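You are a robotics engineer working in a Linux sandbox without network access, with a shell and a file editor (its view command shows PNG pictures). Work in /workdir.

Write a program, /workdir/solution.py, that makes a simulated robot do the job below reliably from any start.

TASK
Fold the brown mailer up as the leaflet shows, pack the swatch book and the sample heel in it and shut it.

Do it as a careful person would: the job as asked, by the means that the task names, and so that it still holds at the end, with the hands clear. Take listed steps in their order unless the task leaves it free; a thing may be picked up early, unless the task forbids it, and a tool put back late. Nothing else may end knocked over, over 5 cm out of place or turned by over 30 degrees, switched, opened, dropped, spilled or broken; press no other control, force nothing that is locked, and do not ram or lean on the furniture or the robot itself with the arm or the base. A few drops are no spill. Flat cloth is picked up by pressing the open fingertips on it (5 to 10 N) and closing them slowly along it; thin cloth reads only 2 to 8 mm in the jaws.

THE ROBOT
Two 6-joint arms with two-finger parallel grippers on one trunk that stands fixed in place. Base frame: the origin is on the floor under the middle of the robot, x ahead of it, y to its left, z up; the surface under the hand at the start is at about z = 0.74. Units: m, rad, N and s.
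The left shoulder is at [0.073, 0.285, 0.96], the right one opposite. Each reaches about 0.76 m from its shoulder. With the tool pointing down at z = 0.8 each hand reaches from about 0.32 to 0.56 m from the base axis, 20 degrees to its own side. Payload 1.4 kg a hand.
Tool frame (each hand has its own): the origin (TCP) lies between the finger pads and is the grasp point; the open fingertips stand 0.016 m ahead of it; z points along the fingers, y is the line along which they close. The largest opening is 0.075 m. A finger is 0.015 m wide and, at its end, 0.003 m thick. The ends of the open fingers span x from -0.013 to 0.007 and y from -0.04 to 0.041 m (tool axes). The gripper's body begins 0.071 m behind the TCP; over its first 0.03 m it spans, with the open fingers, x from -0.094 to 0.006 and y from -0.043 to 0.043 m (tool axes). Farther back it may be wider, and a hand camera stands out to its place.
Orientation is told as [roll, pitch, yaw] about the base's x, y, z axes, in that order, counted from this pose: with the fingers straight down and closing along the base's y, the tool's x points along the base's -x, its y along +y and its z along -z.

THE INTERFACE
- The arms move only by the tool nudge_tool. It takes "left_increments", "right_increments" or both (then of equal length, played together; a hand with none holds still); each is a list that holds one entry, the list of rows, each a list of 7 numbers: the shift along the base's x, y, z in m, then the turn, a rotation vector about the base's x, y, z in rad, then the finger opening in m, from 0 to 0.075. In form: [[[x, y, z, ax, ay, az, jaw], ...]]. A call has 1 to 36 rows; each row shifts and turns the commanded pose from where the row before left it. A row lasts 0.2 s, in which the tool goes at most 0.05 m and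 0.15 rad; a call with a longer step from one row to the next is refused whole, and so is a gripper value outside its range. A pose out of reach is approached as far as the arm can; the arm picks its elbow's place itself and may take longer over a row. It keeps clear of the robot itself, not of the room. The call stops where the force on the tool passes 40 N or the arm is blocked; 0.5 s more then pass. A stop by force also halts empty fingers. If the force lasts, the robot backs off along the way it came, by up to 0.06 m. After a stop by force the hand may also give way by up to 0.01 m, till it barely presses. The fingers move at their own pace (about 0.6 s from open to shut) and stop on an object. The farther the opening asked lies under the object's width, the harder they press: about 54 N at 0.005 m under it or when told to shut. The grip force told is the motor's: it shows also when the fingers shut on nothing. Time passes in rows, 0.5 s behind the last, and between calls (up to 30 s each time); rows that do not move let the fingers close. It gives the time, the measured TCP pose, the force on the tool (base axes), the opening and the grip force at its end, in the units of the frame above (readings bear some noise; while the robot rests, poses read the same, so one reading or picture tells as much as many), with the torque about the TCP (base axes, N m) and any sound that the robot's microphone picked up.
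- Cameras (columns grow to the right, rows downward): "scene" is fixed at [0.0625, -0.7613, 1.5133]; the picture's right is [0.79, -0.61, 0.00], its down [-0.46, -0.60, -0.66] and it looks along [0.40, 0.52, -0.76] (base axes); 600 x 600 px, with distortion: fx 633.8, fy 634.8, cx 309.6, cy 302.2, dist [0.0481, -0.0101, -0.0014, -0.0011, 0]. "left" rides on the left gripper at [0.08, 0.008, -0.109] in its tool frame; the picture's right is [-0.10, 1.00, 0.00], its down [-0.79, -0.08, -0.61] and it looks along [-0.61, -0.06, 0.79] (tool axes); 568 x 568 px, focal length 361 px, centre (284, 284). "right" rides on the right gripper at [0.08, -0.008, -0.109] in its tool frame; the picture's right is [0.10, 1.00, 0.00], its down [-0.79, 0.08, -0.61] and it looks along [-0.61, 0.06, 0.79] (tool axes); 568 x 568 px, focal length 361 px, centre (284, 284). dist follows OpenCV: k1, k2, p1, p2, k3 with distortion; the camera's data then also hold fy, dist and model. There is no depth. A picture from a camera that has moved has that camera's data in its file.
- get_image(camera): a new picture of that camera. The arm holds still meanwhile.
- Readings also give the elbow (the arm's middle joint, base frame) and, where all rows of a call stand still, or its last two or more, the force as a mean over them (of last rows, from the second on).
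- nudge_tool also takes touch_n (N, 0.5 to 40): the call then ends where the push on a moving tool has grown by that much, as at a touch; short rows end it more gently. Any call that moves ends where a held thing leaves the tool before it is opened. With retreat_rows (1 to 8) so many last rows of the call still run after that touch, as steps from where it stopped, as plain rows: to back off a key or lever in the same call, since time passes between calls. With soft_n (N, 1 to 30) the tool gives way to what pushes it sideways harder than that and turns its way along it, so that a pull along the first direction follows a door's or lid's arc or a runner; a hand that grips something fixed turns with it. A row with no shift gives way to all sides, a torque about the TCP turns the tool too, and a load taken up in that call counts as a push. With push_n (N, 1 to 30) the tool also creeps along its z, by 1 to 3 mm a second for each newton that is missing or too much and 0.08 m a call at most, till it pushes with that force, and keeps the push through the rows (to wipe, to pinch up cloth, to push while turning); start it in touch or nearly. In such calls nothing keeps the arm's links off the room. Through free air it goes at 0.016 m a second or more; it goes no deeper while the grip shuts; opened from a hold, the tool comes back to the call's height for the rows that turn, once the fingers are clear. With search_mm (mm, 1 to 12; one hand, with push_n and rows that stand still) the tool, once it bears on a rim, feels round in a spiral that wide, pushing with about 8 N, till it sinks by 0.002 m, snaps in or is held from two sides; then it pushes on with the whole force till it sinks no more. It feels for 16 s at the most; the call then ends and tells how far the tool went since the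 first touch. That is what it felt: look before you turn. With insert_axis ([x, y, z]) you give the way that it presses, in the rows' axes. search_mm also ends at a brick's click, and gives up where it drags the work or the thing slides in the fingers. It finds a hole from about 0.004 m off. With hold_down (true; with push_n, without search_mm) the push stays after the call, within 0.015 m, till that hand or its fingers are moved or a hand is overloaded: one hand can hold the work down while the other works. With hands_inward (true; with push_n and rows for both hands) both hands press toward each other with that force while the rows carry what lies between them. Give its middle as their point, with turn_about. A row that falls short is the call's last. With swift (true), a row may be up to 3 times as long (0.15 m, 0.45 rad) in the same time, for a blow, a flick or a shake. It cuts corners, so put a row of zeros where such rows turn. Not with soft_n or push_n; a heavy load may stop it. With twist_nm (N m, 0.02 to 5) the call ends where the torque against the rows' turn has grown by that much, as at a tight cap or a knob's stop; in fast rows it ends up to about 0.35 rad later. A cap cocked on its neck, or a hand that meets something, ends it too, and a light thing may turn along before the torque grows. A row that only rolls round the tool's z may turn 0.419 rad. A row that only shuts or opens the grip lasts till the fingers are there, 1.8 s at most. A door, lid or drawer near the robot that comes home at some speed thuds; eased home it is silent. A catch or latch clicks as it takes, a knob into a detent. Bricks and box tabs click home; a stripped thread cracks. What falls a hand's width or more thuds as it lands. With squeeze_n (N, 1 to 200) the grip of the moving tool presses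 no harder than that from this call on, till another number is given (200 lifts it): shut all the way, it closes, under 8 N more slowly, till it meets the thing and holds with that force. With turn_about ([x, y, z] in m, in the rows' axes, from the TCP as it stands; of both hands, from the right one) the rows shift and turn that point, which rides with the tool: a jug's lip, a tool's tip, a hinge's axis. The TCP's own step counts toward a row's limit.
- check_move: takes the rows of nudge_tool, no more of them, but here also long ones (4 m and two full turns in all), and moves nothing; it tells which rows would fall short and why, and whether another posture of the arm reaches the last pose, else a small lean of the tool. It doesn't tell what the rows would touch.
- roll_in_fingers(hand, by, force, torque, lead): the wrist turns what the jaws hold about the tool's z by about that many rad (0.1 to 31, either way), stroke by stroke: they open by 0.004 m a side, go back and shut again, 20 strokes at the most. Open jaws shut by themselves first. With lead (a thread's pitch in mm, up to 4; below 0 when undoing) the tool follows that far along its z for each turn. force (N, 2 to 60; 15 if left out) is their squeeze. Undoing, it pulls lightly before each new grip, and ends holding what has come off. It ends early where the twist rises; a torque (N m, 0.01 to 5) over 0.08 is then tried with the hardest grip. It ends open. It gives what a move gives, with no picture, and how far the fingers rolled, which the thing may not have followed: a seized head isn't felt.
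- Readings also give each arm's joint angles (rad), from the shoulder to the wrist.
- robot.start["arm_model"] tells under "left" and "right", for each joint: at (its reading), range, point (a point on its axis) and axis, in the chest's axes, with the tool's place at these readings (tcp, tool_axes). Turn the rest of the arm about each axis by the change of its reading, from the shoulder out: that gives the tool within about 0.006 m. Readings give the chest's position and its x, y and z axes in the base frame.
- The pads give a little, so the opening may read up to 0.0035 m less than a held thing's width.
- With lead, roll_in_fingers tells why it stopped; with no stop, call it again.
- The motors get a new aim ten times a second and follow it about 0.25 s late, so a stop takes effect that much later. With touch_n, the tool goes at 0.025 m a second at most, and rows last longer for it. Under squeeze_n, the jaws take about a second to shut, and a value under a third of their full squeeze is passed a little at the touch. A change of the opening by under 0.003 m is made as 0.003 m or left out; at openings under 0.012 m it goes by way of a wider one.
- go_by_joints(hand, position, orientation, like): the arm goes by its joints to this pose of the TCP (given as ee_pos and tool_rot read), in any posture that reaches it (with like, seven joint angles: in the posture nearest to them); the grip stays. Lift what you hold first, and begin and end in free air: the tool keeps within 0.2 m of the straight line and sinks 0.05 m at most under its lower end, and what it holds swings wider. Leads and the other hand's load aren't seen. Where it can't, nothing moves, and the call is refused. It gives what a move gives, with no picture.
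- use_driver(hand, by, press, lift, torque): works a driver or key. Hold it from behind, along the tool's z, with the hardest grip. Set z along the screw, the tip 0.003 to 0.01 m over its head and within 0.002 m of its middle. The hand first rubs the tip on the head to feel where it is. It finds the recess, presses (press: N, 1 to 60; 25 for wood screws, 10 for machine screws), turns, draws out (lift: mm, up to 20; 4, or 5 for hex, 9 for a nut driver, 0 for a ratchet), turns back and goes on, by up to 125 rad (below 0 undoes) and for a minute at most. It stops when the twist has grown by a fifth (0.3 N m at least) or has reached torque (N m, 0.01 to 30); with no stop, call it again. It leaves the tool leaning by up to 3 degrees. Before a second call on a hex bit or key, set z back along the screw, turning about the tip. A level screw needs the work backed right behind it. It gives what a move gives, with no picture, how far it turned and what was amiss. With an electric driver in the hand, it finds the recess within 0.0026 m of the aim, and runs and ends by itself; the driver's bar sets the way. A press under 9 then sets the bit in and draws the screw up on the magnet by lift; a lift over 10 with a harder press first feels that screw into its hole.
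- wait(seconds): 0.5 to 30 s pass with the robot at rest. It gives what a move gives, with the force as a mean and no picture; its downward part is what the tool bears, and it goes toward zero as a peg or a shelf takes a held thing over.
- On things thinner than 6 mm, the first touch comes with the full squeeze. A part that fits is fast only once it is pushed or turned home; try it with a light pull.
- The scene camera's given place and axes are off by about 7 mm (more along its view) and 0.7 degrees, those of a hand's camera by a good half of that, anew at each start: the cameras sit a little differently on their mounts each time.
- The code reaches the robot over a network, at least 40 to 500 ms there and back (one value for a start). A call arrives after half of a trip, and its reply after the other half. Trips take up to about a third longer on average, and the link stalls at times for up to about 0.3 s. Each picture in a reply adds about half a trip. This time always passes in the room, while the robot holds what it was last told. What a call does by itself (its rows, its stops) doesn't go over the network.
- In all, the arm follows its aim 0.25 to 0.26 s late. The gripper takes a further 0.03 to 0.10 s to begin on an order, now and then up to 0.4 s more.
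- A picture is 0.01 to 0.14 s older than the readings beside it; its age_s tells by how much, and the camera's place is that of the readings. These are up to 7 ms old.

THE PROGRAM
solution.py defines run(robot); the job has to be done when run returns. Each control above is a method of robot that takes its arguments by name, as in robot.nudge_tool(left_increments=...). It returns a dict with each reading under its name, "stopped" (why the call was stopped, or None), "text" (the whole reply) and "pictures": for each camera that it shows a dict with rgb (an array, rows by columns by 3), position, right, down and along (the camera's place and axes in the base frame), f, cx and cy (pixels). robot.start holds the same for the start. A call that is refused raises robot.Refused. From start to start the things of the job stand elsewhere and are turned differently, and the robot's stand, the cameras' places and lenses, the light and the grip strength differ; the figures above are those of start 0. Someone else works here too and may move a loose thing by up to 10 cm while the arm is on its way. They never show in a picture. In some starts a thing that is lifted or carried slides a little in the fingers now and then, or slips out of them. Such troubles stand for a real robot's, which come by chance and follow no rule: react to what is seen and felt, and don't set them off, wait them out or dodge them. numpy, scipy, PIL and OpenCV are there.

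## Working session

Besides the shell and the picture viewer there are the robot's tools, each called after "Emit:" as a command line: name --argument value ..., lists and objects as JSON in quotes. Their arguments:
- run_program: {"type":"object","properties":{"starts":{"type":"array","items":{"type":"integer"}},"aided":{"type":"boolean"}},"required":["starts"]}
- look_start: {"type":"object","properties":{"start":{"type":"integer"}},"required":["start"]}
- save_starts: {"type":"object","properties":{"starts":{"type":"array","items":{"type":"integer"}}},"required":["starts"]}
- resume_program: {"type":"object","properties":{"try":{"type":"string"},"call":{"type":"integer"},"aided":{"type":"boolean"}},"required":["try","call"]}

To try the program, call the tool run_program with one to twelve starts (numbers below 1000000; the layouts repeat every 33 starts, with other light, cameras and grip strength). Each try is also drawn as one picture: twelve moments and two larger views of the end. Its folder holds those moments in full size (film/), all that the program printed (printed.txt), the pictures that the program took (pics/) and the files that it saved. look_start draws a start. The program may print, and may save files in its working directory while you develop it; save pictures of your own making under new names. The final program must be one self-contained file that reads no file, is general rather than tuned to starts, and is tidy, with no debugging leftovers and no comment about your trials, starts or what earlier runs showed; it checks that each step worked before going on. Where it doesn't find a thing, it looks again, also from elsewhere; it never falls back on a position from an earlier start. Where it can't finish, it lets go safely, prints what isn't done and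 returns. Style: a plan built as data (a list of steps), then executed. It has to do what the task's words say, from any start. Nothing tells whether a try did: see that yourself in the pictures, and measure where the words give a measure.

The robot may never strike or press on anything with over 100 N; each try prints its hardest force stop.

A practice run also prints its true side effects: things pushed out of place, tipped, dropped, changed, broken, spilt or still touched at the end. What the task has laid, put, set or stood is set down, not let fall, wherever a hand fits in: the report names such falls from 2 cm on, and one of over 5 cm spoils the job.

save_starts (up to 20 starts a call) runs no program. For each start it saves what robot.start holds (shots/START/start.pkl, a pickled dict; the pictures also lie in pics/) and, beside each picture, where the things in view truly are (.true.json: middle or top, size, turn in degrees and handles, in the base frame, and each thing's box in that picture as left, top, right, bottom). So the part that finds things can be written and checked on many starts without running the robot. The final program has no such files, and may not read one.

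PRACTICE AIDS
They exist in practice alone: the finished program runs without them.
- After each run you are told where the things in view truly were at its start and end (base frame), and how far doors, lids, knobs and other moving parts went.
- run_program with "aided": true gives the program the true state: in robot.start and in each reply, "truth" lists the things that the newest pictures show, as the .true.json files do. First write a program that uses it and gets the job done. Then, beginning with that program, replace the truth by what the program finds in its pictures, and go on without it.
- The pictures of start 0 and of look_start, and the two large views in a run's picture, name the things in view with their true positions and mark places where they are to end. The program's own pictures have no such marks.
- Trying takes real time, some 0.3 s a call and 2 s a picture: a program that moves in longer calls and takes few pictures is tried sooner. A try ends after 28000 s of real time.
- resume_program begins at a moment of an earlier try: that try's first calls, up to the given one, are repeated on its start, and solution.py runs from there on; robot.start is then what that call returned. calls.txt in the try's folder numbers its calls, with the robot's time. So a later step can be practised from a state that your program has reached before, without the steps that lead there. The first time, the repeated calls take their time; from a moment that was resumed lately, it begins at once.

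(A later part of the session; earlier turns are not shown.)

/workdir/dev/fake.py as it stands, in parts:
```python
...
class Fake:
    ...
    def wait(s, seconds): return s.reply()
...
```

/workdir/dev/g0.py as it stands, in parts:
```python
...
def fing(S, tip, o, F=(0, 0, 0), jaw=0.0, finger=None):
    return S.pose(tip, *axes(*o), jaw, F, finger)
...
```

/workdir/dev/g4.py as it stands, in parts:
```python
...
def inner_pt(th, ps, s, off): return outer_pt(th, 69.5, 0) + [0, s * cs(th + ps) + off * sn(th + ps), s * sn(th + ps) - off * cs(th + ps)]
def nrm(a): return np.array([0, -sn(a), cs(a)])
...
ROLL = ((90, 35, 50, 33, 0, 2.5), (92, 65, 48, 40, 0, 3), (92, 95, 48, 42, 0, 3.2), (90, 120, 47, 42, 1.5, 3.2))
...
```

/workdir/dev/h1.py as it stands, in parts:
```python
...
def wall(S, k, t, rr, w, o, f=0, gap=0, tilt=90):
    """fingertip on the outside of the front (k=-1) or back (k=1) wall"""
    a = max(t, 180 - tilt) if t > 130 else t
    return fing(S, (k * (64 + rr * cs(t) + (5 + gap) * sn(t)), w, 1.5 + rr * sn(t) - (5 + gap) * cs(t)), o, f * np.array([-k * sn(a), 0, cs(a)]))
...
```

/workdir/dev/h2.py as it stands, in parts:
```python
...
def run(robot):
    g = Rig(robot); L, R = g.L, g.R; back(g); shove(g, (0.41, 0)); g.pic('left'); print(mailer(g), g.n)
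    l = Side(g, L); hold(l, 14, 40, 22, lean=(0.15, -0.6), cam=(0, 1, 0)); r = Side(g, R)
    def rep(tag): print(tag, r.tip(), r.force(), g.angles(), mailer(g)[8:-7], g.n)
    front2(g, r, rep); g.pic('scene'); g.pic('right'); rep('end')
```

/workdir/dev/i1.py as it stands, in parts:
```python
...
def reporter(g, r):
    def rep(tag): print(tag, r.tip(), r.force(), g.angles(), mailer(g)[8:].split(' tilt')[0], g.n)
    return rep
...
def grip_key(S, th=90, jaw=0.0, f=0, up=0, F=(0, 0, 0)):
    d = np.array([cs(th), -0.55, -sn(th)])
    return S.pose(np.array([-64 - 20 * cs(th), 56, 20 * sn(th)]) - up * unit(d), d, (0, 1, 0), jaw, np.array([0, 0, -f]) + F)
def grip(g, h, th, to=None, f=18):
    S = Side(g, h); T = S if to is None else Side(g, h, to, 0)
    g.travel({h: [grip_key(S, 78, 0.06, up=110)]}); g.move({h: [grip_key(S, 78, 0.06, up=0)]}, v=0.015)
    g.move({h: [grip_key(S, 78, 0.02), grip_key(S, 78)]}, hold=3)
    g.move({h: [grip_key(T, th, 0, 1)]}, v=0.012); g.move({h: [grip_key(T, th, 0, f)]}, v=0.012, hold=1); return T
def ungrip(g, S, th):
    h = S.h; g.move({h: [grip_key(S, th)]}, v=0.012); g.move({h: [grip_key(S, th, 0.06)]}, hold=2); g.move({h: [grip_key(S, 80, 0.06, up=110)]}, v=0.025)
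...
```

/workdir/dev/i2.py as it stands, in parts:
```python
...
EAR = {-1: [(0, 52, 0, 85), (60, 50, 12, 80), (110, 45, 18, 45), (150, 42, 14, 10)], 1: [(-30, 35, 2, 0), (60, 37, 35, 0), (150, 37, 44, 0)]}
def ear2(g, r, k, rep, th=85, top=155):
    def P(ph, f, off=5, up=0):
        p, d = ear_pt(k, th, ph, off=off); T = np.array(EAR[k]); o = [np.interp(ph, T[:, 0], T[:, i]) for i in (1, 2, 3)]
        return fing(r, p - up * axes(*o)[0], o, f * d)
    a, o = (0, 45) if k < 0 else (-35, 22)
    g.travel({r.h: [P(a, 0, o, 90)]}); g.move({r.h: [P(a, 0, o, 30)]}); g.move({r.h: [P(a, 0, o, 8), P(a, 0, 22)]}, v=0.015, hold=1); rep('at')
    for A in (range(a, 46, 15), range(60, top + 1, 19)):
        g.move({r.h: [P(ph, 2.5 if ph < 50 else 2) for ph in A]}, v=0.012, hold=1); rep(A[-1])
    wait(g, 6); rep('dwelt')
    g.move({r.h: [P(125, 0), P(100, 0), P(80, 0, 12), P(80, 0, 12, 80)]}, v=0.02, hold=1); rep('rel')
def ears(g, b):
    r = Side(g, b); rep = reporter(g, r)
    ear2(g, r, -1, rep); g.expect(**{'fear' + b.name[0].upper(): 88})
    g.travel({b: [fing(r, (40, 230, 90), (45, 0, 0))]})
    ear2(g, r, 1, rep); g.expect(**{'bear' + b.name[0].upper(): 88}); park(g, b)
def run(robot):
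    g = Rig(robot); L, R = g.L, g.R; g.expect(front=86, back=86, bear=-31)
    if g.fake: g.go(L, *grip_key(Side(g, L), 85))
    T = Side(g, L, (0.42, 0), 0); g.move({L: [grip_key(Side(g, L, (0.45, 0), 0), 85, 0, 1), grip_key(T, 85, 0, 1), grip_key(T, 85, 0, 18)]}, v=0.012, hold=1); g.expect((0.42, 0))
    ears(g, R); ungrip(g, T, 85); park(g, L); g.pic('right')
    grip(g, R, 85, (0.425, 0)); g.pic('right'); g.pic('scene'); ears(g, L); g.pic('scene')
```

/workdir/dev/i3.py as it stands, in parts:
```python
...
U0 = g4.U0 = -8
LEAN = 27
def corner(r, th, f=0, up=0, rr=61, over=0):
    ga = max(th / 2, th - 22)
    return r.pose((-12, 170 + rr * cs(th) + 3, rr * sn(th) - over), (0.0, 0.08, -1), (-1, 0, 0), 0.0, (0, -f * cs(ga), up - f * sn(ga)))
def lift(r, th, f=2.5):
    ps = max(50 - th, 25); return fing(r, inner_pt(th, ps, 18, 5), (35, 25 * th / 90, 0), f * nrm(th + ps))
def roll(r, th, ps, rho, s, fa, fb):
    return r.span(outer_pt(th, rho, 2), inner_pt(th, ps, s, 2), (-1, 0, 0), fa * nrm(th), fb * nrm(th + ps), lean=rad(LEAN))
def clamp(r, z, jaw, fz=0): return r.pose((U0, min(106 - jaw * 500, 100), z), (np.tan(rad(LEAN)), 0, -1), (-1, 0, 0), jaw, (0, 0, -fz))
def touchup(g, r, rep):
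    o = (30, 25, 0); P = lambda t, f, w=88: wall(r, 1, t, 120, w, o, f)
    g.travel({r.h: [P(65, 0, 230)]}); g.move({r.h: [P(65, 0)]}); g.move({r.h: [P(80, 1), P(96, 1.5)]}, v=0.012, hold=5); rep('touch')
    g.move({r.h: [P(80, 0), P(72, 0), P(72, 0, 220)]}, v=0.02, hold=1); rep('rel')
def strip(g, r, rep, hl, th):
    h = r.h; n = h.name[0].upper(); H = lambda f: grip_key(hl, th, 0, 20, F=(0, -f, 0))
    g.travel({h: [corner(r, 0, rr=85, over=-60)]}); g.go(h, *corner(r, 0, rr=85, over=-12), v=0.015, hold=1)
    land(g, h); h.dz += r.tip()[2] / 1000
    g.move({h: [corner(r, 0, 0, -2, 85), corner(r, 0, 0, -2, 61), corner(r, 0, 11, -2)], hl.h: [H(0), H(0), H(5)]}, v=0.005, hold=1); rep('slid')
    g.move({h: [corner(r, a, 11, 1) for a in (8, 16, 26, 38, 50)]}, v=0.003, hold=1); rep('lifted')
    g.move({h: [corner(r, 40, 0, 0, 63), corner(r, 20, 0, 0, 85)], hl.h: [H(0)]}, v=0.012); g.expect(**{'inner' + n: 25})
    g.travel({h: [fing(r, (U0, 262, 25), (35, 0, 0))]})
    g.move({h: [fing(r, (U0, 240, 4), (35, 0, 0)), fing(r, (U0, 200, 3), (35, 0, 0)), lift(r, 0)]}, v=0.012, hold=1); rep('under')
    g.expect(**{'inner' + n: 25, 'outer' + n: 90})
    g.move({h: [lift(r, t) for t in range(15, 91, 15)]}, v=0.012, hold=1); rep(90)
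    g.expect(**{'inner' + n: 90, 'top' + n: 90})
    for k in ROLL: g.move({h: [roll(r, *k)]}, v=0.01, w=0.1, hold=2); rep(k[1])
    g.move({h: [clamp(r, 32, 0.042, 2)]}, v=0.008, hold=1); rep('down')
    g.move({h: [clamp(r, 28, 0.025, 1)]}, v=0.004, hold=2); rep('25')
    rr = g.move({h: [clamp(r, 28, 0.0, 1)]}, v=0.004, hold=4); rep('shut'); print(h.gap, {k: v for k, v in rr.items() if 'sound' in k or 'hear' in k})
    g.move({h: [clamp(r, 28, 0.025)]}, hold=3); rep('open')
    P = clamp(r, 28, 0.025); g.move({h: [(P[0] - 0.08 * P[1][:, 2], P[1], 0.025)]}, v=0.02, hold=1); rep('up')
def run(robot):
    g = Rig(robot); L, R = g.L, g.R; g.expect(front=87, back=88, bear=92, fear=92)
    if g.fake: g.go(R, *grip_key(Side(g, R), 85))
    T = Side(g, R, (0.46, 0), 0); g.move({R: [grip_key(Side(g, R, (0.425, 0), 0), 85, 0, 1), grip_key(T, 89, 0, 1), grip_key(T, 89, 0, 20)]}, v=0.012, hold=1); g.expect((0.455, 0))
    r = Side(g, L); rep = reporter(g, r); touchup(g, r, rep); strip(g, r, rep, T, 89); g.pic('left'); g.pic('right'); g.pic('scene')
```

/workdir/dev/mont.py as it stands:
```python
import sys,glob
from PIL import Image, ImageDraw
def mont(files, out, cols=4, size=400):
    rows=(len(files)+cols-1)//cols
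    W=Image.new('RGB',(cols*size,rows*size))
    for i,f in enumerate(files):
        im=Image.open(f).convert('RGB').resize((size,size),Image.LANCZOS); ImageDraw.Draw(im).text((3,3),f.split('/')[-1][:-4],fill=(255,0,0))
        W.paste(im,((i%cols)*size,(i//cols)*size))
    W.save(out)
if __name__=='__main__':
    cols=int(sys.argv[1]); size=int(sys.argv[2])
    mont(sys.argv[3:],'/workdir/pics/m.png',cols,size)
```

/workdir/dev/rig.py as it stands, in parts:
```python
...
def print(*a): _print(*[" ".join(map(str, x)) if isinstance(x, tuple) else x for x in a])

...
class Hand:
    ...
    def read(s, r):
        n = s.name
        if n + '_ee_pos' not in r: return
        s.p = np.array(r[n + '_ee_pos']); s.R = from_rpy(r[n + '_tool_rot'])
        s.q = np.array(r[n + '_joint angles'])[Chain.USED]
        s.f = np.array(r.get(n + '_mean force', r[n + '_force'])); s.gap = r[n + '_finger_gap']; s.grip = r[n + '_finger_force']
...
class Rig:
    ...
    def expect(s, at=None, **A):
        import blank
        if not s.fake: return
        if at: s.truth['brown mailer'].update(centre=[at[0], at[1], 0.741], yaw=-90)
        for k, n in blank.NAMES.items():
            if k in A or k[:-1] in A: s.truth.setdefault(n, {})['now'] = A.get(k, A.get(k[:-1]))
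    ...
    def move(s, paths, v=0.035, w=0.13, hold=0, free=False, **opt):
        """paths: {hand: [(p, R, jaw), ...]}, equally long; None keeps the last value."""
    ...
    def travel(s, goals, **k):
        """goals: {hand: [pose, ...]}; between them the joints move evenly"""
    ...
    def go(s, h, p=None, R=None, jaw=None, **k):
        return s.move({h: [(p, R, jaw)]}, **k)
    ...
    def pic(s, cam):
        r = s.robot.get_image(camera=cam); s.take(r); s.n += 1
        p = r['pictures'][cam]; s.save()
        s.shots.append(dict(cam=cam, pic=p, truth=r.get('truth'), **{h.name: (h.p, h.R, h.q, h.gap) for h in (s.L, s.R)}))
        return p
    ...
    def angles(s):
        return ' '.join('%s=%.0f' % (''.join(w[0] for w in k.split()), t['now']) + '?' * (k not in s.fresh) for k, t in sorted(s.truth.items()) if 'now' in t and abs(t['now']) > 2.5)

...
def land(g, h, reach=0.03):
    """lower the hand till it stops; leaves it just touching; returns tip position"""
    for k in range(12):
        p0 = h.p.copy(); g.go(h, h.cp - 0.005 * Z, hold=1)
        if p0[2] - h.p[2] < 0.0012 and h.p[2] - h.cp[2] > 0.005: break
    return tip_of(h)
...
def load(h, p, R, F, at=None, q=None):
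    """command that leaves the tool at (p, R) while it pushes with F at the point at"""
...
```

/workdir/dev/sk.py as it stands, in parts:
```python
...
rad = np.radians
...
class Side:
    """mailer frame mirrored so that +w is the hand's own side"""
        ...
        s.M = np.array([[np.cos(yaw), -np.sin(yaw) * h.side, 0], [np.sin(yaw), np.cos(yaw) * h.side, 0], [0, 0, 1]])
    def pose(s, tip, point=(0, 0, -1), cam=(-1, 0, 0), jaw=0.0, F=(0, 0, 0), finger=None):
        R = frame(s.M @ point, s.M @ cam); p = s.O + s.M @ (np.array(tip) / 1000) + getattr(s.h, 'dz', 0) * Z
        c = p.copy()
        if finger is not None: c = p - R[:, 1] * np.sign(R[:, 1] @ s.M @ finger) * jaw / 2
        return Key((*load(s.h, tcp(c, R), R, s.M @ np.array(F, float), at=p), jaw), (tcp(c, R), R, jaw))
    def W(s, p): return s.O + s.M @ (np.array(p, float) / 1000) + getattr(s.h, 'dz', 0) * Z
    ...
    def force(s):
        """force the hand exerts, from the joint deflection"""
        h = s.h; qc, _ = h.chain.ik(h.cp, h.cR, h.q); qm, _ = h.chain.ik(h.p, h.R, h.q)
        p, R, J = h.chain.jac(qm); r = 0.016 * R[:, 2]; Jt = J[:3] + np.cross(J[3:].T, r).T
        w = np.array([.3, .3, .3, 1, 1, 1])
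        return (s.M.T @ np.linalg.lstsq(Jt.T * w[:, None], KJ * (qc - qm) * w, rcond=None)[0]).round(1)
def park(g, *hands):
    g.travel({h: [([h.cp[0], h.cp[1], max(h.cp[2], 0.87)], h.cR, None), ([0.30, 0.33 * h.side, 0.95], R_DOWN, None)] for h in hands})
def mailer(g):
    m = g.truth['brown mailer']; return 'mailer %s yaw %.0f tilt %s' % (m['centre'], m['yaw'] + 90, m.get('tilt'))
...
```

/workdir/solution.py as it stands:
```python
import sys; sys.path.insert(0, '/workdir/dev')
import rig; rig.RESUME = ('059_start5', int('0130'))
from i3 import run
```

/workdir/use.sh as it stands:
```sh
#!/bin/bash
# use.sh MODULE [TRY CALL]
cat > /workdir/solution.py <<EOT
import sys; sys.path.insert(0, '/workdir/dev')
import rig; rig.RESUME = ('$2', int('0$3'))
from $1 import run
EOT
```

```bash
cd /workdir && python3 - <<'E'
s=open('dev/i2.py').read()
s=s.replace("th=85, top=155","th=85, top=144").replace("range(60, top + 1, 19)","range(60, top + 1, 21)")
s=s.replace("a, o = (0, 45) if k < 0 else (-35, 22)\n    g.travel({r.h: [P(a, 0, o, 90)]}); g.move({r.h: [P(a, 0, o, 30)]}); g.move({r.h: [P(a, 0, o, 8), P(a, 0, 22)]}, v=0.015, hold=1); rep('at')",
"""a = 0 if k < 0 else -30
    A = [P(0, 0, 45, 90), P(0, 0, 45, 30), P(0, 0, 45, 8), P(0, 0, 22)] if k < 0 else [fing(r, x, (35, 12, 0)) for x in ((125, 215, 60), (135, 165, 30), (135, 130, 17))] + [P(a, 0, 15)]
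    g.travel({r.h: A[:1]}); g.move({r.h: A[1:2]}); g.move({r.h: A[2:]}, v=0.015, hold=1)""").replace("hold=1); rep(A[-1])","hold=1)").replace("    wait(g, 6); rep('dwelt')","    wait(g, 6)")
s=s.replace("g.travel({b: [fing(r, (40, 230, 90), (45, 0, 0))]})","g.travel({b: [fing(r, (20, 230, 80), (40, 10, 0))]})")
s=s.replace("def run(robot):\n    g = Rig(robot); L, R","def all_ears(g):\n    L, R").replace("g.pic('right'); g.pic('scene'); ears(g, L); g.pic('scene')","g.pic('right'); ears(g, L)").replace("(0.42, 0)","(0.41, 0)").replace("(0.425, 0)","(0.42, 0)")
open('dev/i2.py','w').write(s)
s=open('dev/i3.py').read()
s=s.replace("LEAN = 27","LEAN = 35\nROLL = ((90, 35, 50, 42, 0, 2.5),) + ROLL[1:]").replace("ps = max(50 - th, 25); return fing(r, inner_pt(th, ps, 18, 5), (35, 25 * th / 90, 0), f * nrm(th + ps))","ps = 26; return fing(r, inner_pt(th, ps, 42, 6), (33, 30 * th / 90, 0), f * nrm(th + ps))")
s=s.replace("[fing(r, (U0, 240, 4), (35, 0, 0)), fing(r, (U0, 200, 3), (35, 0, 0)), lift(r, 0)]","[fing(r, (U0, 245, 5), (33, 0, 0)), fing(r, (U0, 214, 4), (33, 0, 0)), lift(r, 0, 1)]")
s=s.replace("o = (30, 25, 0); P = lambda t, f, w=88: wall(r, 1, t, 120, w, o, f)","o = (33, 4, 0); P = lambda t, f, w=80: wall(r, 1, t, 100, w, o, f)").replace("P(96, 1.5)","P(95, 1.5)")
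a=s.index("def run")
s=s[:a]+'''def run(robot):
    g = Rig(robot); L, R = g.L, g.R; all_ears(g)
    r = Side(g, L); rep = reporter(g, r); touchup(g, r, rep); g.travel({L: [fing(r, (20, 250, 90), (50, 10, 0))]})
    T = Side(g, R, (0.465, 0), 0); g.move({R: [grip_key(Side(g, R, (0.42, 0), 0), 85, 0, 1), grip_key(T, 87, 0, 1), grip_key(T, 87, 0, 20)]}, v=0.012, hold=1); g.expect((0.46, 0))
    r = Side(g, L); rep = reporter(g, r); strip(g, r, rep, T, 87); g.pic('left'); g.pic('right')
'''
open('dev/i3.py','w').write(s)
s=open('dev/i1.py').read()
s=s.replace("print(tag, r.tip(), r.force(), g.angles(), mailer(g)[8:].split(' tilt')[0], g.n)","m = g.truth['brown mailer']; print(tag, r.tip().round().astype(int), r.force().round().astype(int), g.angles().replace('=', '').replace('?', ''), '%d,%d,%d' % (m['centre'][0] * 1000, m['centre'][1] * 1000, m['yaw'] + 90), '#%d' % g.n)")
open('dev/i1.py','w').write(s)
E
cd dev && python3 fake.py i3 5 0.443 0 1 2>&1 | grep -e '!!' -e '##' -e IK -e rror | cut -c1-220; cd ..; ./use.sh i3 058_start5 84
```

```text
   ## call 7 {'r body:fearR': 9}
   !! call 30 clear 0.141 trunk 0.001 {}
   ## call 34 {'l body:fearL': 9}
   ## call 48 {'l body:wingL': 0}
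   ## call 49 {'l body:wingL': 0}
   ## call 51 {'r j5:lid': 5, 'r j5:flap': 5}
```

```bash
cd /workdir && sed -i 's/P(72, 0, 220)/P(74, 0, 200)/; s/g.travel({L: \[fing(r, (20, 250, 90), (50, 10, 0))\]})/g.travel({L: [fing(r, (20, 270, 90), (40, 10, 0))]})/' dev/i3.py && cd dev && python3 fake.py i3 5 0.443 0 1 2>&1 | grep -e '!!' -e '##' -e IK -e rror -e '^touch' -e '^rel'| cut -c1-120
```

```text
   ## call 7 {'r body:fearR': 9}
rel [-44 169  81] [0 0 0] bw86 fw86 lbe-31 rbe-31 410,0,0 #9
rel [ -8 168  70] [0 0 0] bw86 fw86 lbe-31 rbe-31 rfe88 410,0,0 #17
   !! call 30 clear 0.141 trunk 0.001 {}
   ## call 34 {'l body:fearL': 9}
rel [-44 169  81] [0 0 0] bw86 fw86 lbe-31 rbe88 rfe88 410,0,0 #36
rel [ -8 168  70] [0 0 0] bw86 fw86 lbe-31 lfe88 rbe88 rfe88 410,0,0 #44
   ## call 48 {'l body:wingL': 0}
touch [ 53  79 100] [0 0 0] bw86 fw86 lbe88 lfe88 rbe88 rfe88 410,0,0 #48
   ## call 49 {'l body:wingL': 0}
rel [ 96 200  96] [0 0 0] bw86 fw86 lbe88 lfe88 rbe88 rfe88 410,0,0 #49
   ## call 51 {'r j5:lid': 5, 'r j5:flap': 5}
```

Emit:
resume_program --try "058_start5" --call 84 --aided true

```text
start 5: the program ran to its end; ended at 410 s after 74 calls; force stops 0; side effects: mailer front is still touched; mailer left inner is still touched; picture: runs/061_start5/film.png
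truly, at the start (base frame, m): brown mailer middle [0.395, -0.087, 0.741], turned -88.0 degrees; swatch book middle [0.324, 0.266, 0.748], turned 124.0 degrees; brown mailer inside top [0.399, -0.087, 0.743], turned -88.0 degrees; sample heel middle [0.369, -0.461, 0.748], turned 30.0 degrees; brown mailer left front ear middle [0.297, 0.039, 0.741], turned to -0.0 degrees (shut 90.0, open 0.0); brown mailer left wall top middle [0.39, 0.083, 0.741], turned to 0.0 degrees (shut 90.0, open 0.0); brown mailer left outer wall middle [0.391, 0.048, 0.741], turned to 0.0 degrees (shut 90.0, open 0.0); brown mailer left inner wall middle [0.389, 0.117, 0.741], turned to 0.0 degrees (shut 90.0, open 0.0); brown mailer right front ear middle [0.305, -0.218, 0.741], turned to -0.0 degrees (shut 90.0, open 0.0); brown mailer left back ear middle [0.485, 0.045, 0.741], turned to 0.0 degrees (shut 90.0, open 0.0); brown mailer right outer wall middle [0.4, -0.222, 0.741], turned to 0.0 degrees (shut 90.0, open 0.0); brown mailer right wall top middle [0.401, -0.257, 0.741], turned to 0.0 degrees (shut 90.0, open 0.0); brown mailer right inner wall middle [0.402, -0.291, 0.741], turned to 0.0 degrees (shut 90.0, open 0.0); brown mailer front wall middle [0.3, -0.09, 0.741], turned to 0.0 degrees (shut 90.0, open 0.0); brown mailer right back ear middle [0.494, -0.212, 0.741], turned to 0.0 degrees (shut 90.0, open 0.0); brown mailer back wall middle [0.491, -0.084, 0.741], turned to -0.0 degrees (shut 90.0, open 0.0)
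truly, at the end (base frame, m): brown mailer middle [0.46, 0.002, 0.742], turned -89.0 degrees; swatch book middle [0.335, 0.349, 0.748], turned 179.0 degrees; brown mailer right front ear middle [0.427, -0.1, 0.772], turned to 87.8 degrees (shut 90.0, open 0.0); brown mailer left inner wall middle [0.457, 0.109, 0.814], turned to 39.4 degrees (shut 90.0, open 0.0); brown mailer front wall middle [0.396, 0.001, 0.773], turned to 90.0 degrees (shut 90.0, open 0.0); brown mailer left front ear middle [0.422, 0.102, 0.772], turned to 88.7 degrees (shut 90.0, open 0.0); brown mailer left wall top middle [0.456, 0.139, 0.797], turned to 58.7 degrees (shut 90.0, open 0.0); brown mailer right outer wall middle [0.463, -0.133, 0.742], turned to 0.3 degrees (shut 90.0, open 0.0); brown mailer left outer wall middle [0.457, 0.123, 0.768], turned to 56.6 degrees (shut 90.0, open 0.0); brown mailer right back ear middle [0.498, -0.099, 0.772], turned to 85.5 degrees (shut 90.0, open 0.0); brown mailer left back ear middle [0.493, 0.104, 0.772], turned to 87.0 degrees (shut 90.0, open 0.0); brown mailer left lid wing middle [0.521, 0.119, 0.868], turned to 1.4 degrees (shut 90.0, open 0.0); brown mailer right inner wall middle [0.464, -0.202, 0.742], turned to -0.0 degrees (shut 90.0, open 0.0); brown mailer back wall middle [0.524, 0.004, 0.773], turned to 89.2 degrees (shut 90.0, open 0.0); brown mailer right lid wing middle [0.521, -0.111, 0.868], turned to 14.4 degrees (shut 90.0, open 0.0); brown mailer lid middle [0.525, 0.004, 0.867], turned to 0.7 degrees (shut 90.0, open 0.0)
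truly, parts that move: brown mailer left front ear turns from 90 (shut) to 0 (open) degrees: -0 at the start, -1 to 150.6 on the way, 88.7 at the end; brown mailer left wall top turns from 90 (shut) to 0 (open) degrees: 0 at the start, -0.2 to 98.2 on the way, 58.7 at the end; brown mailer left outer wall turns from 90 (shut) to 0 (open) degrees: 0 at the start, 0 to 90.4 on the way, 56.6 at the end; brown mailer left inner wall turns from 90 (shut) to 0 (open) degrees: 0 at the start, 0 to 73.8 on the way, 39.4 at the end; brown mailer right front ear turns from 90 (shut) to 0 (open) degrees: -0 at the start, -1 to 149.2 on the way, 87.8 at the end; brown mailer left back ear turns from 90 (shut) to 0 (open) degrees: 0 at the start, -30.9 to 145.9 on the way, 87 at the end; brown mailer right outer wall turns from 90 (shut) to 0 (open) degrees: 0 at the start, 0 to 0.5 on the way, 0.3 at the end; brown mailer right wall top turns from 90 (shut) to 0 (open) degrees: 0 at the start, 0 to 0 on the way, -0 at the end
rel [-48 169  76] [0 1 2] bw84 fw82 lbe-31 rbe-31 rfe88 rlw14 422,1,0 #92
rel [-10 168  66] [-1  2  2] bw82 fw82 lbe-31 rbe86 rfe88 rlw14 422,1,0 #100
   !! call 113 clear 0.109 trunk 0.001 {}
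rel [-44 170  81] [0 0 0] bw81 fw87 lbe-31 lfe89 rbe86 rfe88 rlw14 419,3,1 #119
rel [ -7 168  68] [-1  2  2] bw80 fw87 lbe86 lfe89 rbe86 rfe88 rlw14 418,3,1 #127
touch [ 61  81 102] [-2  0  0] bw92 fw90 lbe86 lfe89 rbe86 rfe88 rlw14 418,4,1 #131
rel [ 96 199  96] [0 0 0] bw92 fw87 lbe86 lfe89 rbe86 rfe88 rlw14 418,4,1 #132
slid [-12 229   1] [  0 -10  -2] bw91 fw90 lbe86 lfe89 rbe86 rfe88 rlw14 459,4,2 #142
lifted [-12 211  45] [  0 -10  -3] bw91 fw90 lbe86 lfe89 liw30 lwt15 rbe86 rfe88 rlw14 459,4,2 #143
under [ -8 216  13] [ 0 -1  1] bw91 fw90 lbe86 lfe89 liw14 low3 lwt3 rbe86 rfe88 rlw14 459,4,2 #146
90 [-11  91 109] [ 1 -3 -1] bw91 fw90 lbe90 lfe90 liw20 low90 lwt8 rbe86 rfe88 rlw14 459,4,2 #147
35 [ -8  87 112] [  6  -8 -10] bw91 fw90 lbe90 lfe90 liw21 low90 lwt23 rbe86 rfe88 rlw14 462,1,0 #148
65 [-1 84 79] [ 1 -3 -6] bw91 fw90 lbe90 lfe90 liw26 low90 lwt37 rbe86 rfe88 rlw14 463,0,0 #149
95 [-8 84 57] [ 0  0 -3] bw90 fw90 lbe90 lfe90 liw28 low90 lwt83 rbe86 rfe88 rlw14 462,0,0 #150
120 [-7 80 55] [ 1  1 -4] bw90 fw90 lbe89 lfe89 liw32 low87 lwt90 rbe86 rfe88 rlw14 462,0,0 #151
down [-5 77 38] [ 0  1 -3] bw90 fw90 lbe90 lfe90 liw39 low89 lwt98 rbe86 rfe88 rlw14 462,0,0 #152
25 [-4 87 35] [ 1  1 -3] bw90 fw90 lbe90 lfe90 liw63 low89 lwt98 rbe86 rfe88 rlw14 462,1,0 #153
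shut [-4 88 34] [ 0  2 -2] bw90 fw90 lbe90 lfe90 liw74 low89 lwt90 rbe86 rfe88 rlw14 462,1,0 #154
0.0202 {}
open [-4 86 35] [ 1  1 -2] bw90 fw90 lbe90 lfe90 liw68 low89 lwt91 rbe86 rfe88 rlw14 462,1,0 #155
up [-53  92  94] [0 0 0] bw90 fw90 lbe87 lfe89 liw39 low57 lwt59 rbe86 rfe88 rlw14 460,2,1 #156
```

```bash
cd /workdir
cat > dev/i4.py <<'E'
from i3 import *
def run(robot):
    g = Rig(robot); h = g.L; r = Side(g, h, (0.459, 0.004), rad(2)); rep0 = reporter(g, r)
    def rep(t, rr): rep0(t); print('   ', h.gap, h.grip, {k: v for k, v in rr.items() if 'sound' in k or 'hear' in k})
    rep('full', g.move({h: [clamp(r, 28, 0.0, 1)]}, v=0.004, hold=8, squeeze_n=200))
    g.pic('right')
    rep('open', g.move({h: [clamp(r, 28, 0.026, 1)]}, v=0.004, hold=3))
    rep('low', g.move({h: [clamp(r, 10, 0.026, 1)]}, v=0.004, hold=3))
    rep('shut', g.move({h: [clamp(r, 10, 0.0, 1)]}, v=0.004, hold=8))
    g.pic('right')
    rep('open', g.move({h: [clamp(r, 10, 0.026, 1)]}, v=0.004, hold=3))
E
./use.sh i4 061_start5 154
```

```text
(no output)
```

Emit:
resume_program --try "061_start5" --call 154 --aided true

```text
start 5: the program ran to its end; ended at 418 s after 7 calls; force stops 0; side effects: mailer is still touched; mailer front is still touched; mailer left inner is still touched; picture: runs/062_start5/film.png
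truly, at the start (base frame, m): brown mailer middle [0.395, -0.087, 0.741], turned -88.0 degrees; swatch book middle [0.324, 0.266, 0.748], turned 124.0 degrees; brown mailer inside top [0.399, -0.087, 0.743], turned -88.0 degrees; sample heel middle [0.369, -0.461, 0.748], turned 30.0 degrees; brown mailer left front ear middle [0.297, 0.039, 0.741], turned to -0.0 degrees (shut 90.0, open 0.0); brown mailer left wall top middle [0.39, 0.083, 0.741], turned to 0.0 degrees (shut 90.0, open 0.0); brown mailer left outer wall middle [0.391, 0.048, 0.741], turned to 0.0 degrees (shut 90.0, open 0.0); brown mailer left inner wall middle [0.389, 0.117, 0.741], turned to 0.0 degrees (shut 90.0, open 0.0); brown mailer right front ear middle [0.305, -0.218, 0.741], turned to -0.0 degrees (shut 90.0, open 0.0); brown mailer left back ear middle [0.485, 0.045, 0.741], turned to 0.0 degrees (shut 90.0, open 0.0); brown mailer right outer wall middle [0.4, -0.222, 0.741], turned to 0.0 degrees (shut 90.0, open 0.0); brown mailer right wall top middle [0.401, -0.257, 0.741], turned to 0.0 degrees (shut 90.0, open 0.0); brown mailer right inner wall middle [0.402, -0.291, 0.741], turned to 0.0 degrees (shut 90.0, open 0.0); brown mailer front wall middle [0.3, -0.09, 0.741], turned to 0.0 degrees (shut 90.0, open 0.0); brown mailer right back ear middle [0.494, -0.212, 0.741], turned to 0.0 degrees (shut 90.0, open 0.0); brown mailer back wall middle [0.491, -0.084, 0.741], turned to -0.0 degrees (shut 90.0, open 0.0)
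truly, at the end (base frame, m): brown mailer middle [0.462, 0.0, 0.742], turned -90.0 degrees; swatch book middle [0.335, 0.349, 0.748], turned 179.0 degrees; brown mailer inside top [0.466, 0.0, 0.743], turned -90.0 degrees; sample heel middle [0.369, -0.461, 0.748], turned 30.0 degrees; brown mailer left front ear middle [0.427, 0.101, 0.772], turned to 89.5 degrees (shut 90.0, open 0.0); brown mailer left outer wall middle [0.462, 0.104, 0.773], turned to 89.3 degrees (shut 90.0, open 0.0); brown mailer left inner wall middle [0.462, 0.093, 0.776], turned to 97.9 degrees (shut 90.0, open 0.0); brown mailer right front ear middle [0.427, -0.101, 0.772], turned to 87.8 degrees (shut 90.0, open 0.0); brown mailer left wall top middle [0.462, 0.101, 0.806], turned to 73.6 degrees (shut 90.0, open 0.0); brown mailer front wall middle [0.398, 0.0, 0.773], turned to 89.8 degrees (shut 90.0, open 0.0); brown mailer right outer wall middle [0.462, -0.135, 0.742], turned to 0.3 degrees (shut 90.0, open 0.0); brown mailer right back ear middle [0.497, -0.102, 0.772], turned to 85.5 degrees (shut 90.0, open 0.0); brown mailer right wall top middle [0.462, -0.169, 0.742], turned to -0.0 degrees (shut 90.0, open 0.0); brown mailer back wall middle [0.526, 0.0, 0.773], turned to 90.2 degrees (shut 90.0, open 0.0); brown mailer left lid wing middle [0.524, 0.116, 0.868], turned to 1.4 degrees (shut 90.0, open 0.0); brown mailer right inner wall middle [0.462, -0.204, 0.742], turned to -0.0 degrees (shut 90.0, open 0.0)
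truly, parts that move: brown mailer left front ear turns from 90 (shut) to 0 (open) degrees: -0 at the start, -1 to 150.6 on the way, 89.5 at the end; brown mailer left wall top turns from 90 (shut) to 0 (open) degrees: 0 at the start, -0.2 to 98.2 on the way, 73.6 at the end; brown mailer left outer wall turns from 90 (shut) to 0 (open) degrees: 0 at the start, 0 to 90.4 on the way, 89.3 at the end; brown mailer left inner wall turns from 90 (shut) to 0 (open) degrees: 0 at the start, 0 to 111.4 on the way, 97.9 at the end; brown mailer right front ear turns from 90 (shut) to 0 (open) degrees: -0 at the start, -1 to 149.2 on the way, 87.8 at the end; brown mailer left back ear turns from 90 (shut) to 0 (open) degrees: 0 at the start, -30.9 to 145.9 on the way, 89.5 at the end; brown mailer right outer wall turns from 90 (shut) to 0 (open) degrees: 0 at the start, 0 to 0.5 on the way, 0.3 at the end; brown mailer right wall top turns from 90 (shut) to 0 (open) degrees: 0 at the start, 0 to 0 on the way, -0 at the end
full [-4 89 35] [ 1  1 -2] bw90 fw90 lbe90 lfe90 liw94 low90 lwt75 rbe86 rfe88 rlw14 462,0,0 #155
    0.0155 41.6 {}
open [-6 87 32] [ 0  1 -2] bw90 fw90 lbe90 lfe90 liw85 low89 lwt78 rbe86 rfe88 rlw14 462,0,0 #157
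    0.0263 0.7 {}
low [-6 86 15] [ 1  1 -3] bw90 fw90 lbe90 lfe90 liw83 low89 lwt84 rbe86 rfe88 rlw14 462,0,0 #158
    0.0263 0.8 {}
shut [-5 92 15] [ 1  1 -3] bw90 fw90 lbe90 lfe90 liw111 low90 lwt69 rbe86 rfe88 rlw14 462,0,0 #159
    0.0086 50.4 {}
open [-9 90 11] [ 1  0 -2] bw90 fw90 lbe90 lfe90 liw98 low89 lwt74 rbe86 rfe88 rlw14 462,0,0 #161
    0.0262 0.0 {}
```

```bash
cd /workdir && python3 - <<'E'
import pickle
S=pickle.load(open('runs/062_start5/state.pkl','rb'))
for n in (154,159,161):
    T=S[n]['truth']; print(n,T['brown mailer']['centre'],T['brown mailer']['yaw'])
    for k in ('left outer wall','left wall top','left inner wall','left front ear'): print('  ',k,{a:b for a,b in T[k].items() if a in('centre','pivot','now','handles')})
E
python3 dev/mont.py 2 600 $(ls runs/062_start5/pics/*right.png | tail -2)
```

```text
154 [0.462, 0.001, 0.741] -90.0
   left outer wall {'centre': [0.463, 0.104, 0.773], 'pivot': [0.463, 0.104, 0.742], 'now': 89.4}
   left wall top {'centre': [0.463, 0.101, 0.805], 'pivot': [0.463, 0.104, 0.804], 'now': 89.7}
   left inner wall {'centre': [0.462, 0.089, 0.775], 'handles': [[0.462, 0.082, 0.753]], 'pivot': [0.463, 0.098, 0.805], 'now': 73.8}
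   left front ear {'centre': [0.427, 0.101, 0.772], 'handles': [[0.45, 0.101, 0.768]], 'pivot': [0.398, 0.101, 0.774], 'now': 89.6}
159 [0.462, 0.0, 0.741] -90.0
   left outer wall {'centre': [0.462, 0.103, 0.773], 'pivot': [0.462, 0.104, 0.741], 'now': 90.3}
   left wall top {'centre': [0.462, 0.1, 0.806], 'pivot': [0.462, 0.103, 0.805], 'now': 68.6}
   left inner wall {'centre': [0.462, 0.097, 0.776], 'handles': [[0.462, 0.097, 0.753]], 'pivot': [0.462, 0.097, 0.807], 'now': 111.4}
   left front ear {'centre': [0.427, 0.1, 0.772], 'handles': [[0.45, 0.1, 0.768]], 'pivot': [0.398, 0.1, 0.774], 'now': 89.8}
161 [0.462, 0.0, 0.742] -90.0
   left outer wall {'centre': [0.462, 0.104, 0.773], 'pivot': [0.462, 0.104, 0.742], 'now': 89.3}
   left wall top {'centre': [0.462, 0.101, 0.806], 'pivot': [0.462, 0.105, 0.804], 'now': 73.6}
   left inner wall {'centre': [0.462, 0.093, 0.776], 'handles': [[0.462, 0.089, 0.753]], 'pivot': [0.462, 0.098, 0.806], 'now': 97.9}
   left front ear {'centre': [0.427, 0.101, 0.772], 'handles': [[0.45, 0.101, 0.768]], 'pivot': [0.398, 0.1, 0.774], 'now': 89.5}
```

View /workdir/pics/m.png

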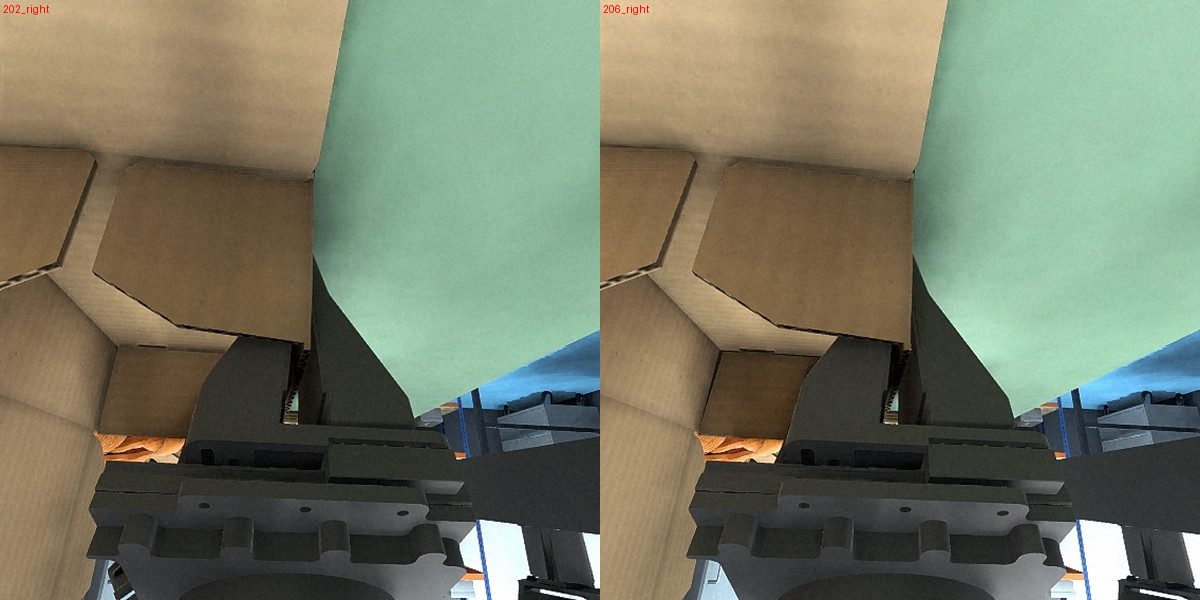

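```bash
cd /workdir
python3 - <<'E'
s=open('dev/sk.py').read()
s=s.replace("jaw=0.0, F=(0, 0, 0), finger=None):\n        R = frame","jaw=0.0, F=(0, 0, 0), finger=None, back=0):\n        R = frame").replace("s.M @ np.array(F, float), at=p), jaw), (tcp","s.M @ np.array(F, float), at=p - back / 1000 * R[:, 2]), jaw), (tcp")
open('dev/sk.py','w').write(s)
E
cat > dev/i4.py <<'E'
from i3 import *
def palm(r, z, jaw, fz=0, u=12, lean=42): return r.pose((u, min(106 - jaw * 500, 100), z), (np.tan(rad(lean)), 0, -1), (-1, 0, 0), jaw, (0, 0, -fz), back=85)
def run(robot):
    g = Rig(robot); h = g.L; r = Side(g, h, (0.462, 0.0), 0); rep0 = reporter(g, r)
    def rep(t, rr): rep0(t); print('   ', h.gap, h.grip, {k: v for k, v in rr.items() if 'sound' in k or 'hear' in k})
    rep('lean', g.move({h: [palm(r, 16, 0.026)]}, v=0.006, hold=2))
    rep('shut', g.move({h: [palm(r, 16, 0.0)]}, hold=8, squeeze_n=30))
    for f in (8, 16, 24, 30): rep(f, g.move({h: [palm(r, 6, 0.0, f)]}, v=0.006, hold=2))
    rep('unload', g.move({h: [palm(r, 8, 0.0, 3)]}, v=0.01, hold=1))
    rep('open', g.move({h: [palm(r, 10, 0.03, 0)]}, hold=3))
E
./use.sh i4 062_start5 161
```

```text
(no output)
```

Emit:
resume_program --try "062_start5" --call 161 --aided true

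```text
start 5: the program ran to its end; ended at 438 s after 8 calls; force stops 0; side effects: mailer front is still touched; mailer left roll is still touched; picture: runs/063_start5/film.png
truly, at the start (base frame, m): brown mailer middle [0.395, -0.087, 0.741], turned -88.0 degrees; swatch book middle [0.324, 0.266, 0.748], turned 124.0 degrees; brown mailer inside top [0.399, -0.087, 0.743], turned -88.0 degrees; sample heel middle [0.369, -0.461, 0.748], turned 30.0 degrees; brown mailer left front ear middle [0.297, 0.039, 0.741], turned to -0.0 degrees (shut 90.0, open 0.0); brown mailer left wall top middle [0.39, 0.083, 0.741], turned to 0.0 degrees (shut 90.0, open 0.0); brown mailer left outer wall middle [0.391, 0.048, 0.741], turned to 0.0 degrees (shut 90.0, open 0.0); brown mailer left inner wall middle [0.389, 0.117, 0.741], turned to 0.0 degrees (shut 90.0, open 0.0); brown mailer right front ear middle [0.305, -0.218, 0.741], turned to -0.0 degrees (shut 90.0, open 0.0); brown mailer left back ear middle [0.485, 0.045, 0.741], turned to 0.0 degrees (shut 90.0, open 0.0); brown mailer right outer wall middle [0.4, -0.222, 0.741], turned to 0.0 degrees (shut 90.0, open 0.0); brown mailer right wall top middle [0.401, -0.257, 0.741], turned to 0.0 degrees (shut 90.0, open 0.0); brown mailer right inner wall middle [0.402, -0.291, 0.741], turned to 0.0 degrees (shut 90.0, open 0.0); brown mailer front wall middle [0.3, -0.09, 0.741], turned to 0.0 degrees (shut 90.0, open 0.0); brown mailer right back ear middle [0.494, -0.212, 0.741], turned to 0.0 degrees (shut 90.0, open 0.0); brown mailer back wall middle [0.491, -0.084, 0.741], turned to -0.0 degrees (shut 90.0, open 0.0)
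truly, at the end (base frame, m): brown mailer middle [0.463, 0.0, 0.742], turned -90.0 degrees; swatch book middle [0.335, 0.349, 0.748], turned 179.0 degrees; brown mailer left inner wall middle [0.463, 0.096, 0.775], turned to 99.4 degrees (shut 90.0, open 0.0); brown mailer left outer wall middle [0.463, 0.103, 0.773], turned to 89.6 degrees (shut 90.0, open 0.0); brown mailer left back ear middle [0.498, 0.1, 0.772], turned to 89.6 degrees (shut 90.0, open 0.0); brown mailer right front ear middle [0.427, -0.101, 0.772], turned to 87.8 degrees (shut 90.0, open 0.0); brown mailer left front ear middle [0.428, 0.1, 0.772], turned to 89.6 degrees (shut 90.0, open 0.0); brown mailer left wall top middle [0.463, 0.1, 0.805], turned to 79.9 degrees (shut 90.0, open 0.0); brown mailer front wall middle [0.398, 0.0, 0.773], turned to 89.8 degrees (shut 90.0, open 0.0); brown mailer right outer wall middle [0.462, -0.135, 0.742], turned to 0.3 degrees (shut 90.0, open 0.0); brown mailer right back ear middle [0.497, -0.102, 0.772], turned to 85.5 degrees (shut 90.0, open 0.0); brown mailer back wall middle [0.526, 0.0, 0.773], turned to 90.3 degrees (shut 90.0, open 0.0); brown mailer left lid wing middle [0.525, 0.115, 0.868], turned to 1.4 degrees (shut 90.0, open 0.0); brown mailer lid middle [0.525, 0.0, 0.867], turned to 0.9 degrees (shut 90.0, open 0.0); brown mailer right lid wing middle [0.519, -0.115, 0.868], turned to 14.4 degrees (shut 90.0, open 0.0); brown mailer tuck flap middle [0.523, 0.0, 0.957], turned to -0.5 degrees (shut 90.0, open 0.0)
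truly, parts that move: brown mailer left front ear turns from 90 (shut) to 0 (open) degrees: -0 at the start, -0 to 90.2 on the way, 89.6 at the end; brown mailer left wall top turns from 90 (shut) to 0 (open) degrees: 0 at the start, 0 to 89.7 on the way, 79.9 at the end; brown mailer left outer wall turns from 90 (shut) to 0 (open) degrees: 0 at the start, 0 to 90.4 on the way, 89.6 at the end; brown mailer left inner wall turns from 90 (shut) to 0 (open) degrees: 0 at the start, 0 to 111.4 on the way, 99.4 at the end; brown mailer right front ear turns from 90 (shut) to 0 (open) degrees: -0 at the start, -0 to 87.8 on the way, 87.8 at the end; brown mailer left back ear turns from 90 (shut) to 0 (open) degrees: 0 at the start, 0 to 89.6 on the way, 89.6 at the end; brown mailer right outer wall turns from 90 (shut) to 0 (open) degrees: 0 at the start, 0 to 0.3 on the way, 0.3 at the end; brown mailer right wall top turns from 90 (shut) to 0 (open) degrees: 0 at the start, 0 to 0 on the way, 0 at the end
lean [ 5 90 15] [ 3  0 -2] bw90 fw90 lbe90 lfe90 liw91 low89 lwt75 rbe86 rfe88 rlw14 462,0,0 #162
    0.0263 0.7 {}
shut [ 6 96 16] [ 3  0 -2] bw90 fw90 lbe90 lfe90 liw111 low90 lwt69 rbe86 rfe88 rlw14 462,0,0 #163
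    0.0088 31.4 {}
8 [ 5 96 13] [  9  -1 -16] bw90 fw90 lbe90 lfe90 liw110 low90 lwt70 rbe86 rfe88 rlw14 462,0,0 #164
    0.0088 30.2 {}
16 [ 4 96 11] [ 10  -1 -23] bw90 fw90 lbe90 lfe90 liw110 low90 lwt70 rbe86 rfe88 rlw14 462,0,0 #165
    0.0088 30.4 {}
24 [ 0 99  4] [  9   0 -28] bw90 fw90 lbe90 lfe90 liw108 low90 lwt72 rbe86 rfe88 rlw14 462,0,0 #166
    0.0088 30.4 {}
30 [ -3 100   1] [ 10   0 -33] bw90 fw90 lbe90 lfe90 liw103 low90 lwt77 rbe86 rfe88 rlw14 462,0,0 #167
    0.0089 31.4 {}
unload [ 6 96 14] [  6   0 -10] bw90 fw90 lbe90 lfe90 liw101 low90 lwt79 rbe86 rfe88 rlw14 463,0,0 #168
    0.0088 30.5 {}
open [15 90 16] [ 2  0 -3] bw90 fw90 lbe90 lfe90 liw99 low90 lwt80 rbe86 rfe88 rlw14 463,0,0 #169
    0.0298 0.0 {}
```

```bash
cd /workdir && cat > dev/i4.py <<'E'
from i3 import *
def palm(r, z, jaw, fz=0, u=10, lean=40): return r.pose((u, min(106 - jaw * 500, 100), z), (np.tan(rad(lean)), 0, -1), (-1, 0, 0), jaw, (0, 0, -fz), back=85)
def lift2(r, th, f=2.5):
    t = np.clip((th - 20) / 70, 0, 1)
    return fing(r, inner_pt(th, 26, 40, 5), (33 - 5 * t, 33 * th / 90, 0), f * nrm(th + 26), 0.052 * t, (0, 0, 1))
def strip2(g, r, rep, hl, th):
    h = r.h; n = h.name[0].upper(); H = lambda f: grip_key(hl, th, 0, 20, F=(0, -f, 0))
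    g.travel({h: [corner(r, 0, rr=85, over=-60)]}); g.go(h, *corner(r, 0, rr=85, over=-12), v=0.015, hold=1)
    land(g, h); h.dz += r.tip()[2] / 1000
    g.move({h: [corner(r, 0, 0, -2, 85), corner(r, 0, 0, -2, 61), corner(r, 0, 11, -2)], hl.h: [H(0), H(0), H(5)]}, v=0.005, hold=1)
    g.move({h: [corner(r, a, 11, 1) for a in (8, 16, 26, 38, 52)]}, v=0.003, hold=6); rep('lifted')
    g.move({h: [corner(r, 40, 0, 0, 63), corner(r, 20, 0, 0, 85)], hl.h: [H(0)]}, v=0.012); g.expect(**{'inner' + n: 25})
    g.travel({h: [fing(r, (U0, 262, 25), (35, 0, 0))]})
    g.move({h: [fing(r, (U0, 245, 5), (33, 0, 0)), fing(r, (U0, 214, 4), (33, 0, 0)), lift2(r, 0, 1)]}, v=0.012, hold=1); rep('under')
    g.expect(**{'inner' + n: 25, 'outer' + n: 90})
    g.move({h: [lift2(r, t) for t in range(15, 91, 15)]}, v=0.012, hold=1); rep(90)
    g.expect(**{'inner' + n: 90, 'top' + n: 90})
    for k in ((90, 40, 48, 40, 0, 2.5),) + ROLL[1:]: g.move({h: [roll(r, *k)]}, v=0.01, w=0.1, hold=1); rep(k[1])
    g.move({h: [clamp(r, 32, 0.042, 2), clamp(r, 24, 0.026, 1), palm(r, 17, 0.026)]}, v=0.006, hold=10); rep('down')
    g.move({h: [palm(r, 17, 0.0)]}, hold=4, squeeze_n=40); rep('shut'); print(h.gap)
    g.move({h: [palm(r, 12, 0.0, 16)]}, v=0.008, hold=4, squeeze_n=8); rep('press'); print(h.gap, h.grip)
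    home(g, r, rep)
def home(g, r, rep):
    h = r.h; g.move({h: [palm(r, 12, 0.03, 10), palm(r, 12, 0.03, 20)]}, v=0.008, hold=15, squeeze_n=200); rep('home')
    g.move({h: [palm(r, 20, 0.03), palm(r, 95, 0.03, u=-30)]}, v=0.015, hold=1); rep('up'); print(g.last['text'][-150:] if 'click' in g.last['text'] else '')
def run(robot):
    g = Rig(robot); L, R = g.L, g.R; r = Side(g, L); rep = reporter(g, r); g.expect(front=90, back=90, fear=88, bear=88, outerL=90, topL=90, innerL=90)
    home(g, r, rep); g.travel({L: [fing(r, (-60, 230, 130), (70, 30, 0))]}); park(g, L)
    T = Side(g, R, (0.465, 0), 0); ungrip(g, T, 87); park(g, R); g.pic('left')
    T = grip(g, L, 90, (0.467, 0)); g.pic('left'); r = Side(g, R); rep = reporter(g, r); rep('held')
    strip2(g, r, rep, T, 90); g.travel({R: [fing(r, (-60, 230, 130), (70, 30, 0))]}); park(g, R); g.pic('left'); g.pic('scene')
E
cd dev && python3 fake.py i4 5 0.463 0 0 2>&1 | grep -e '!!' -e '##' -e IK -e rror| cut -c1-160; cd ..; ./use.sh i4 063_start5 169
```

```text
   ## call 1 {'l body:outerL': 9, 'l body:topL': 9, 'l body:innerL': 9}
   ## call 35 {'r body:outerR': 9, 'r body:topR': 9, 'r body:innerR': 9}
   ## call 36 {'r body:outerR': 9, 'r body:topR': 9, 'r body:innerR': 9}
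```

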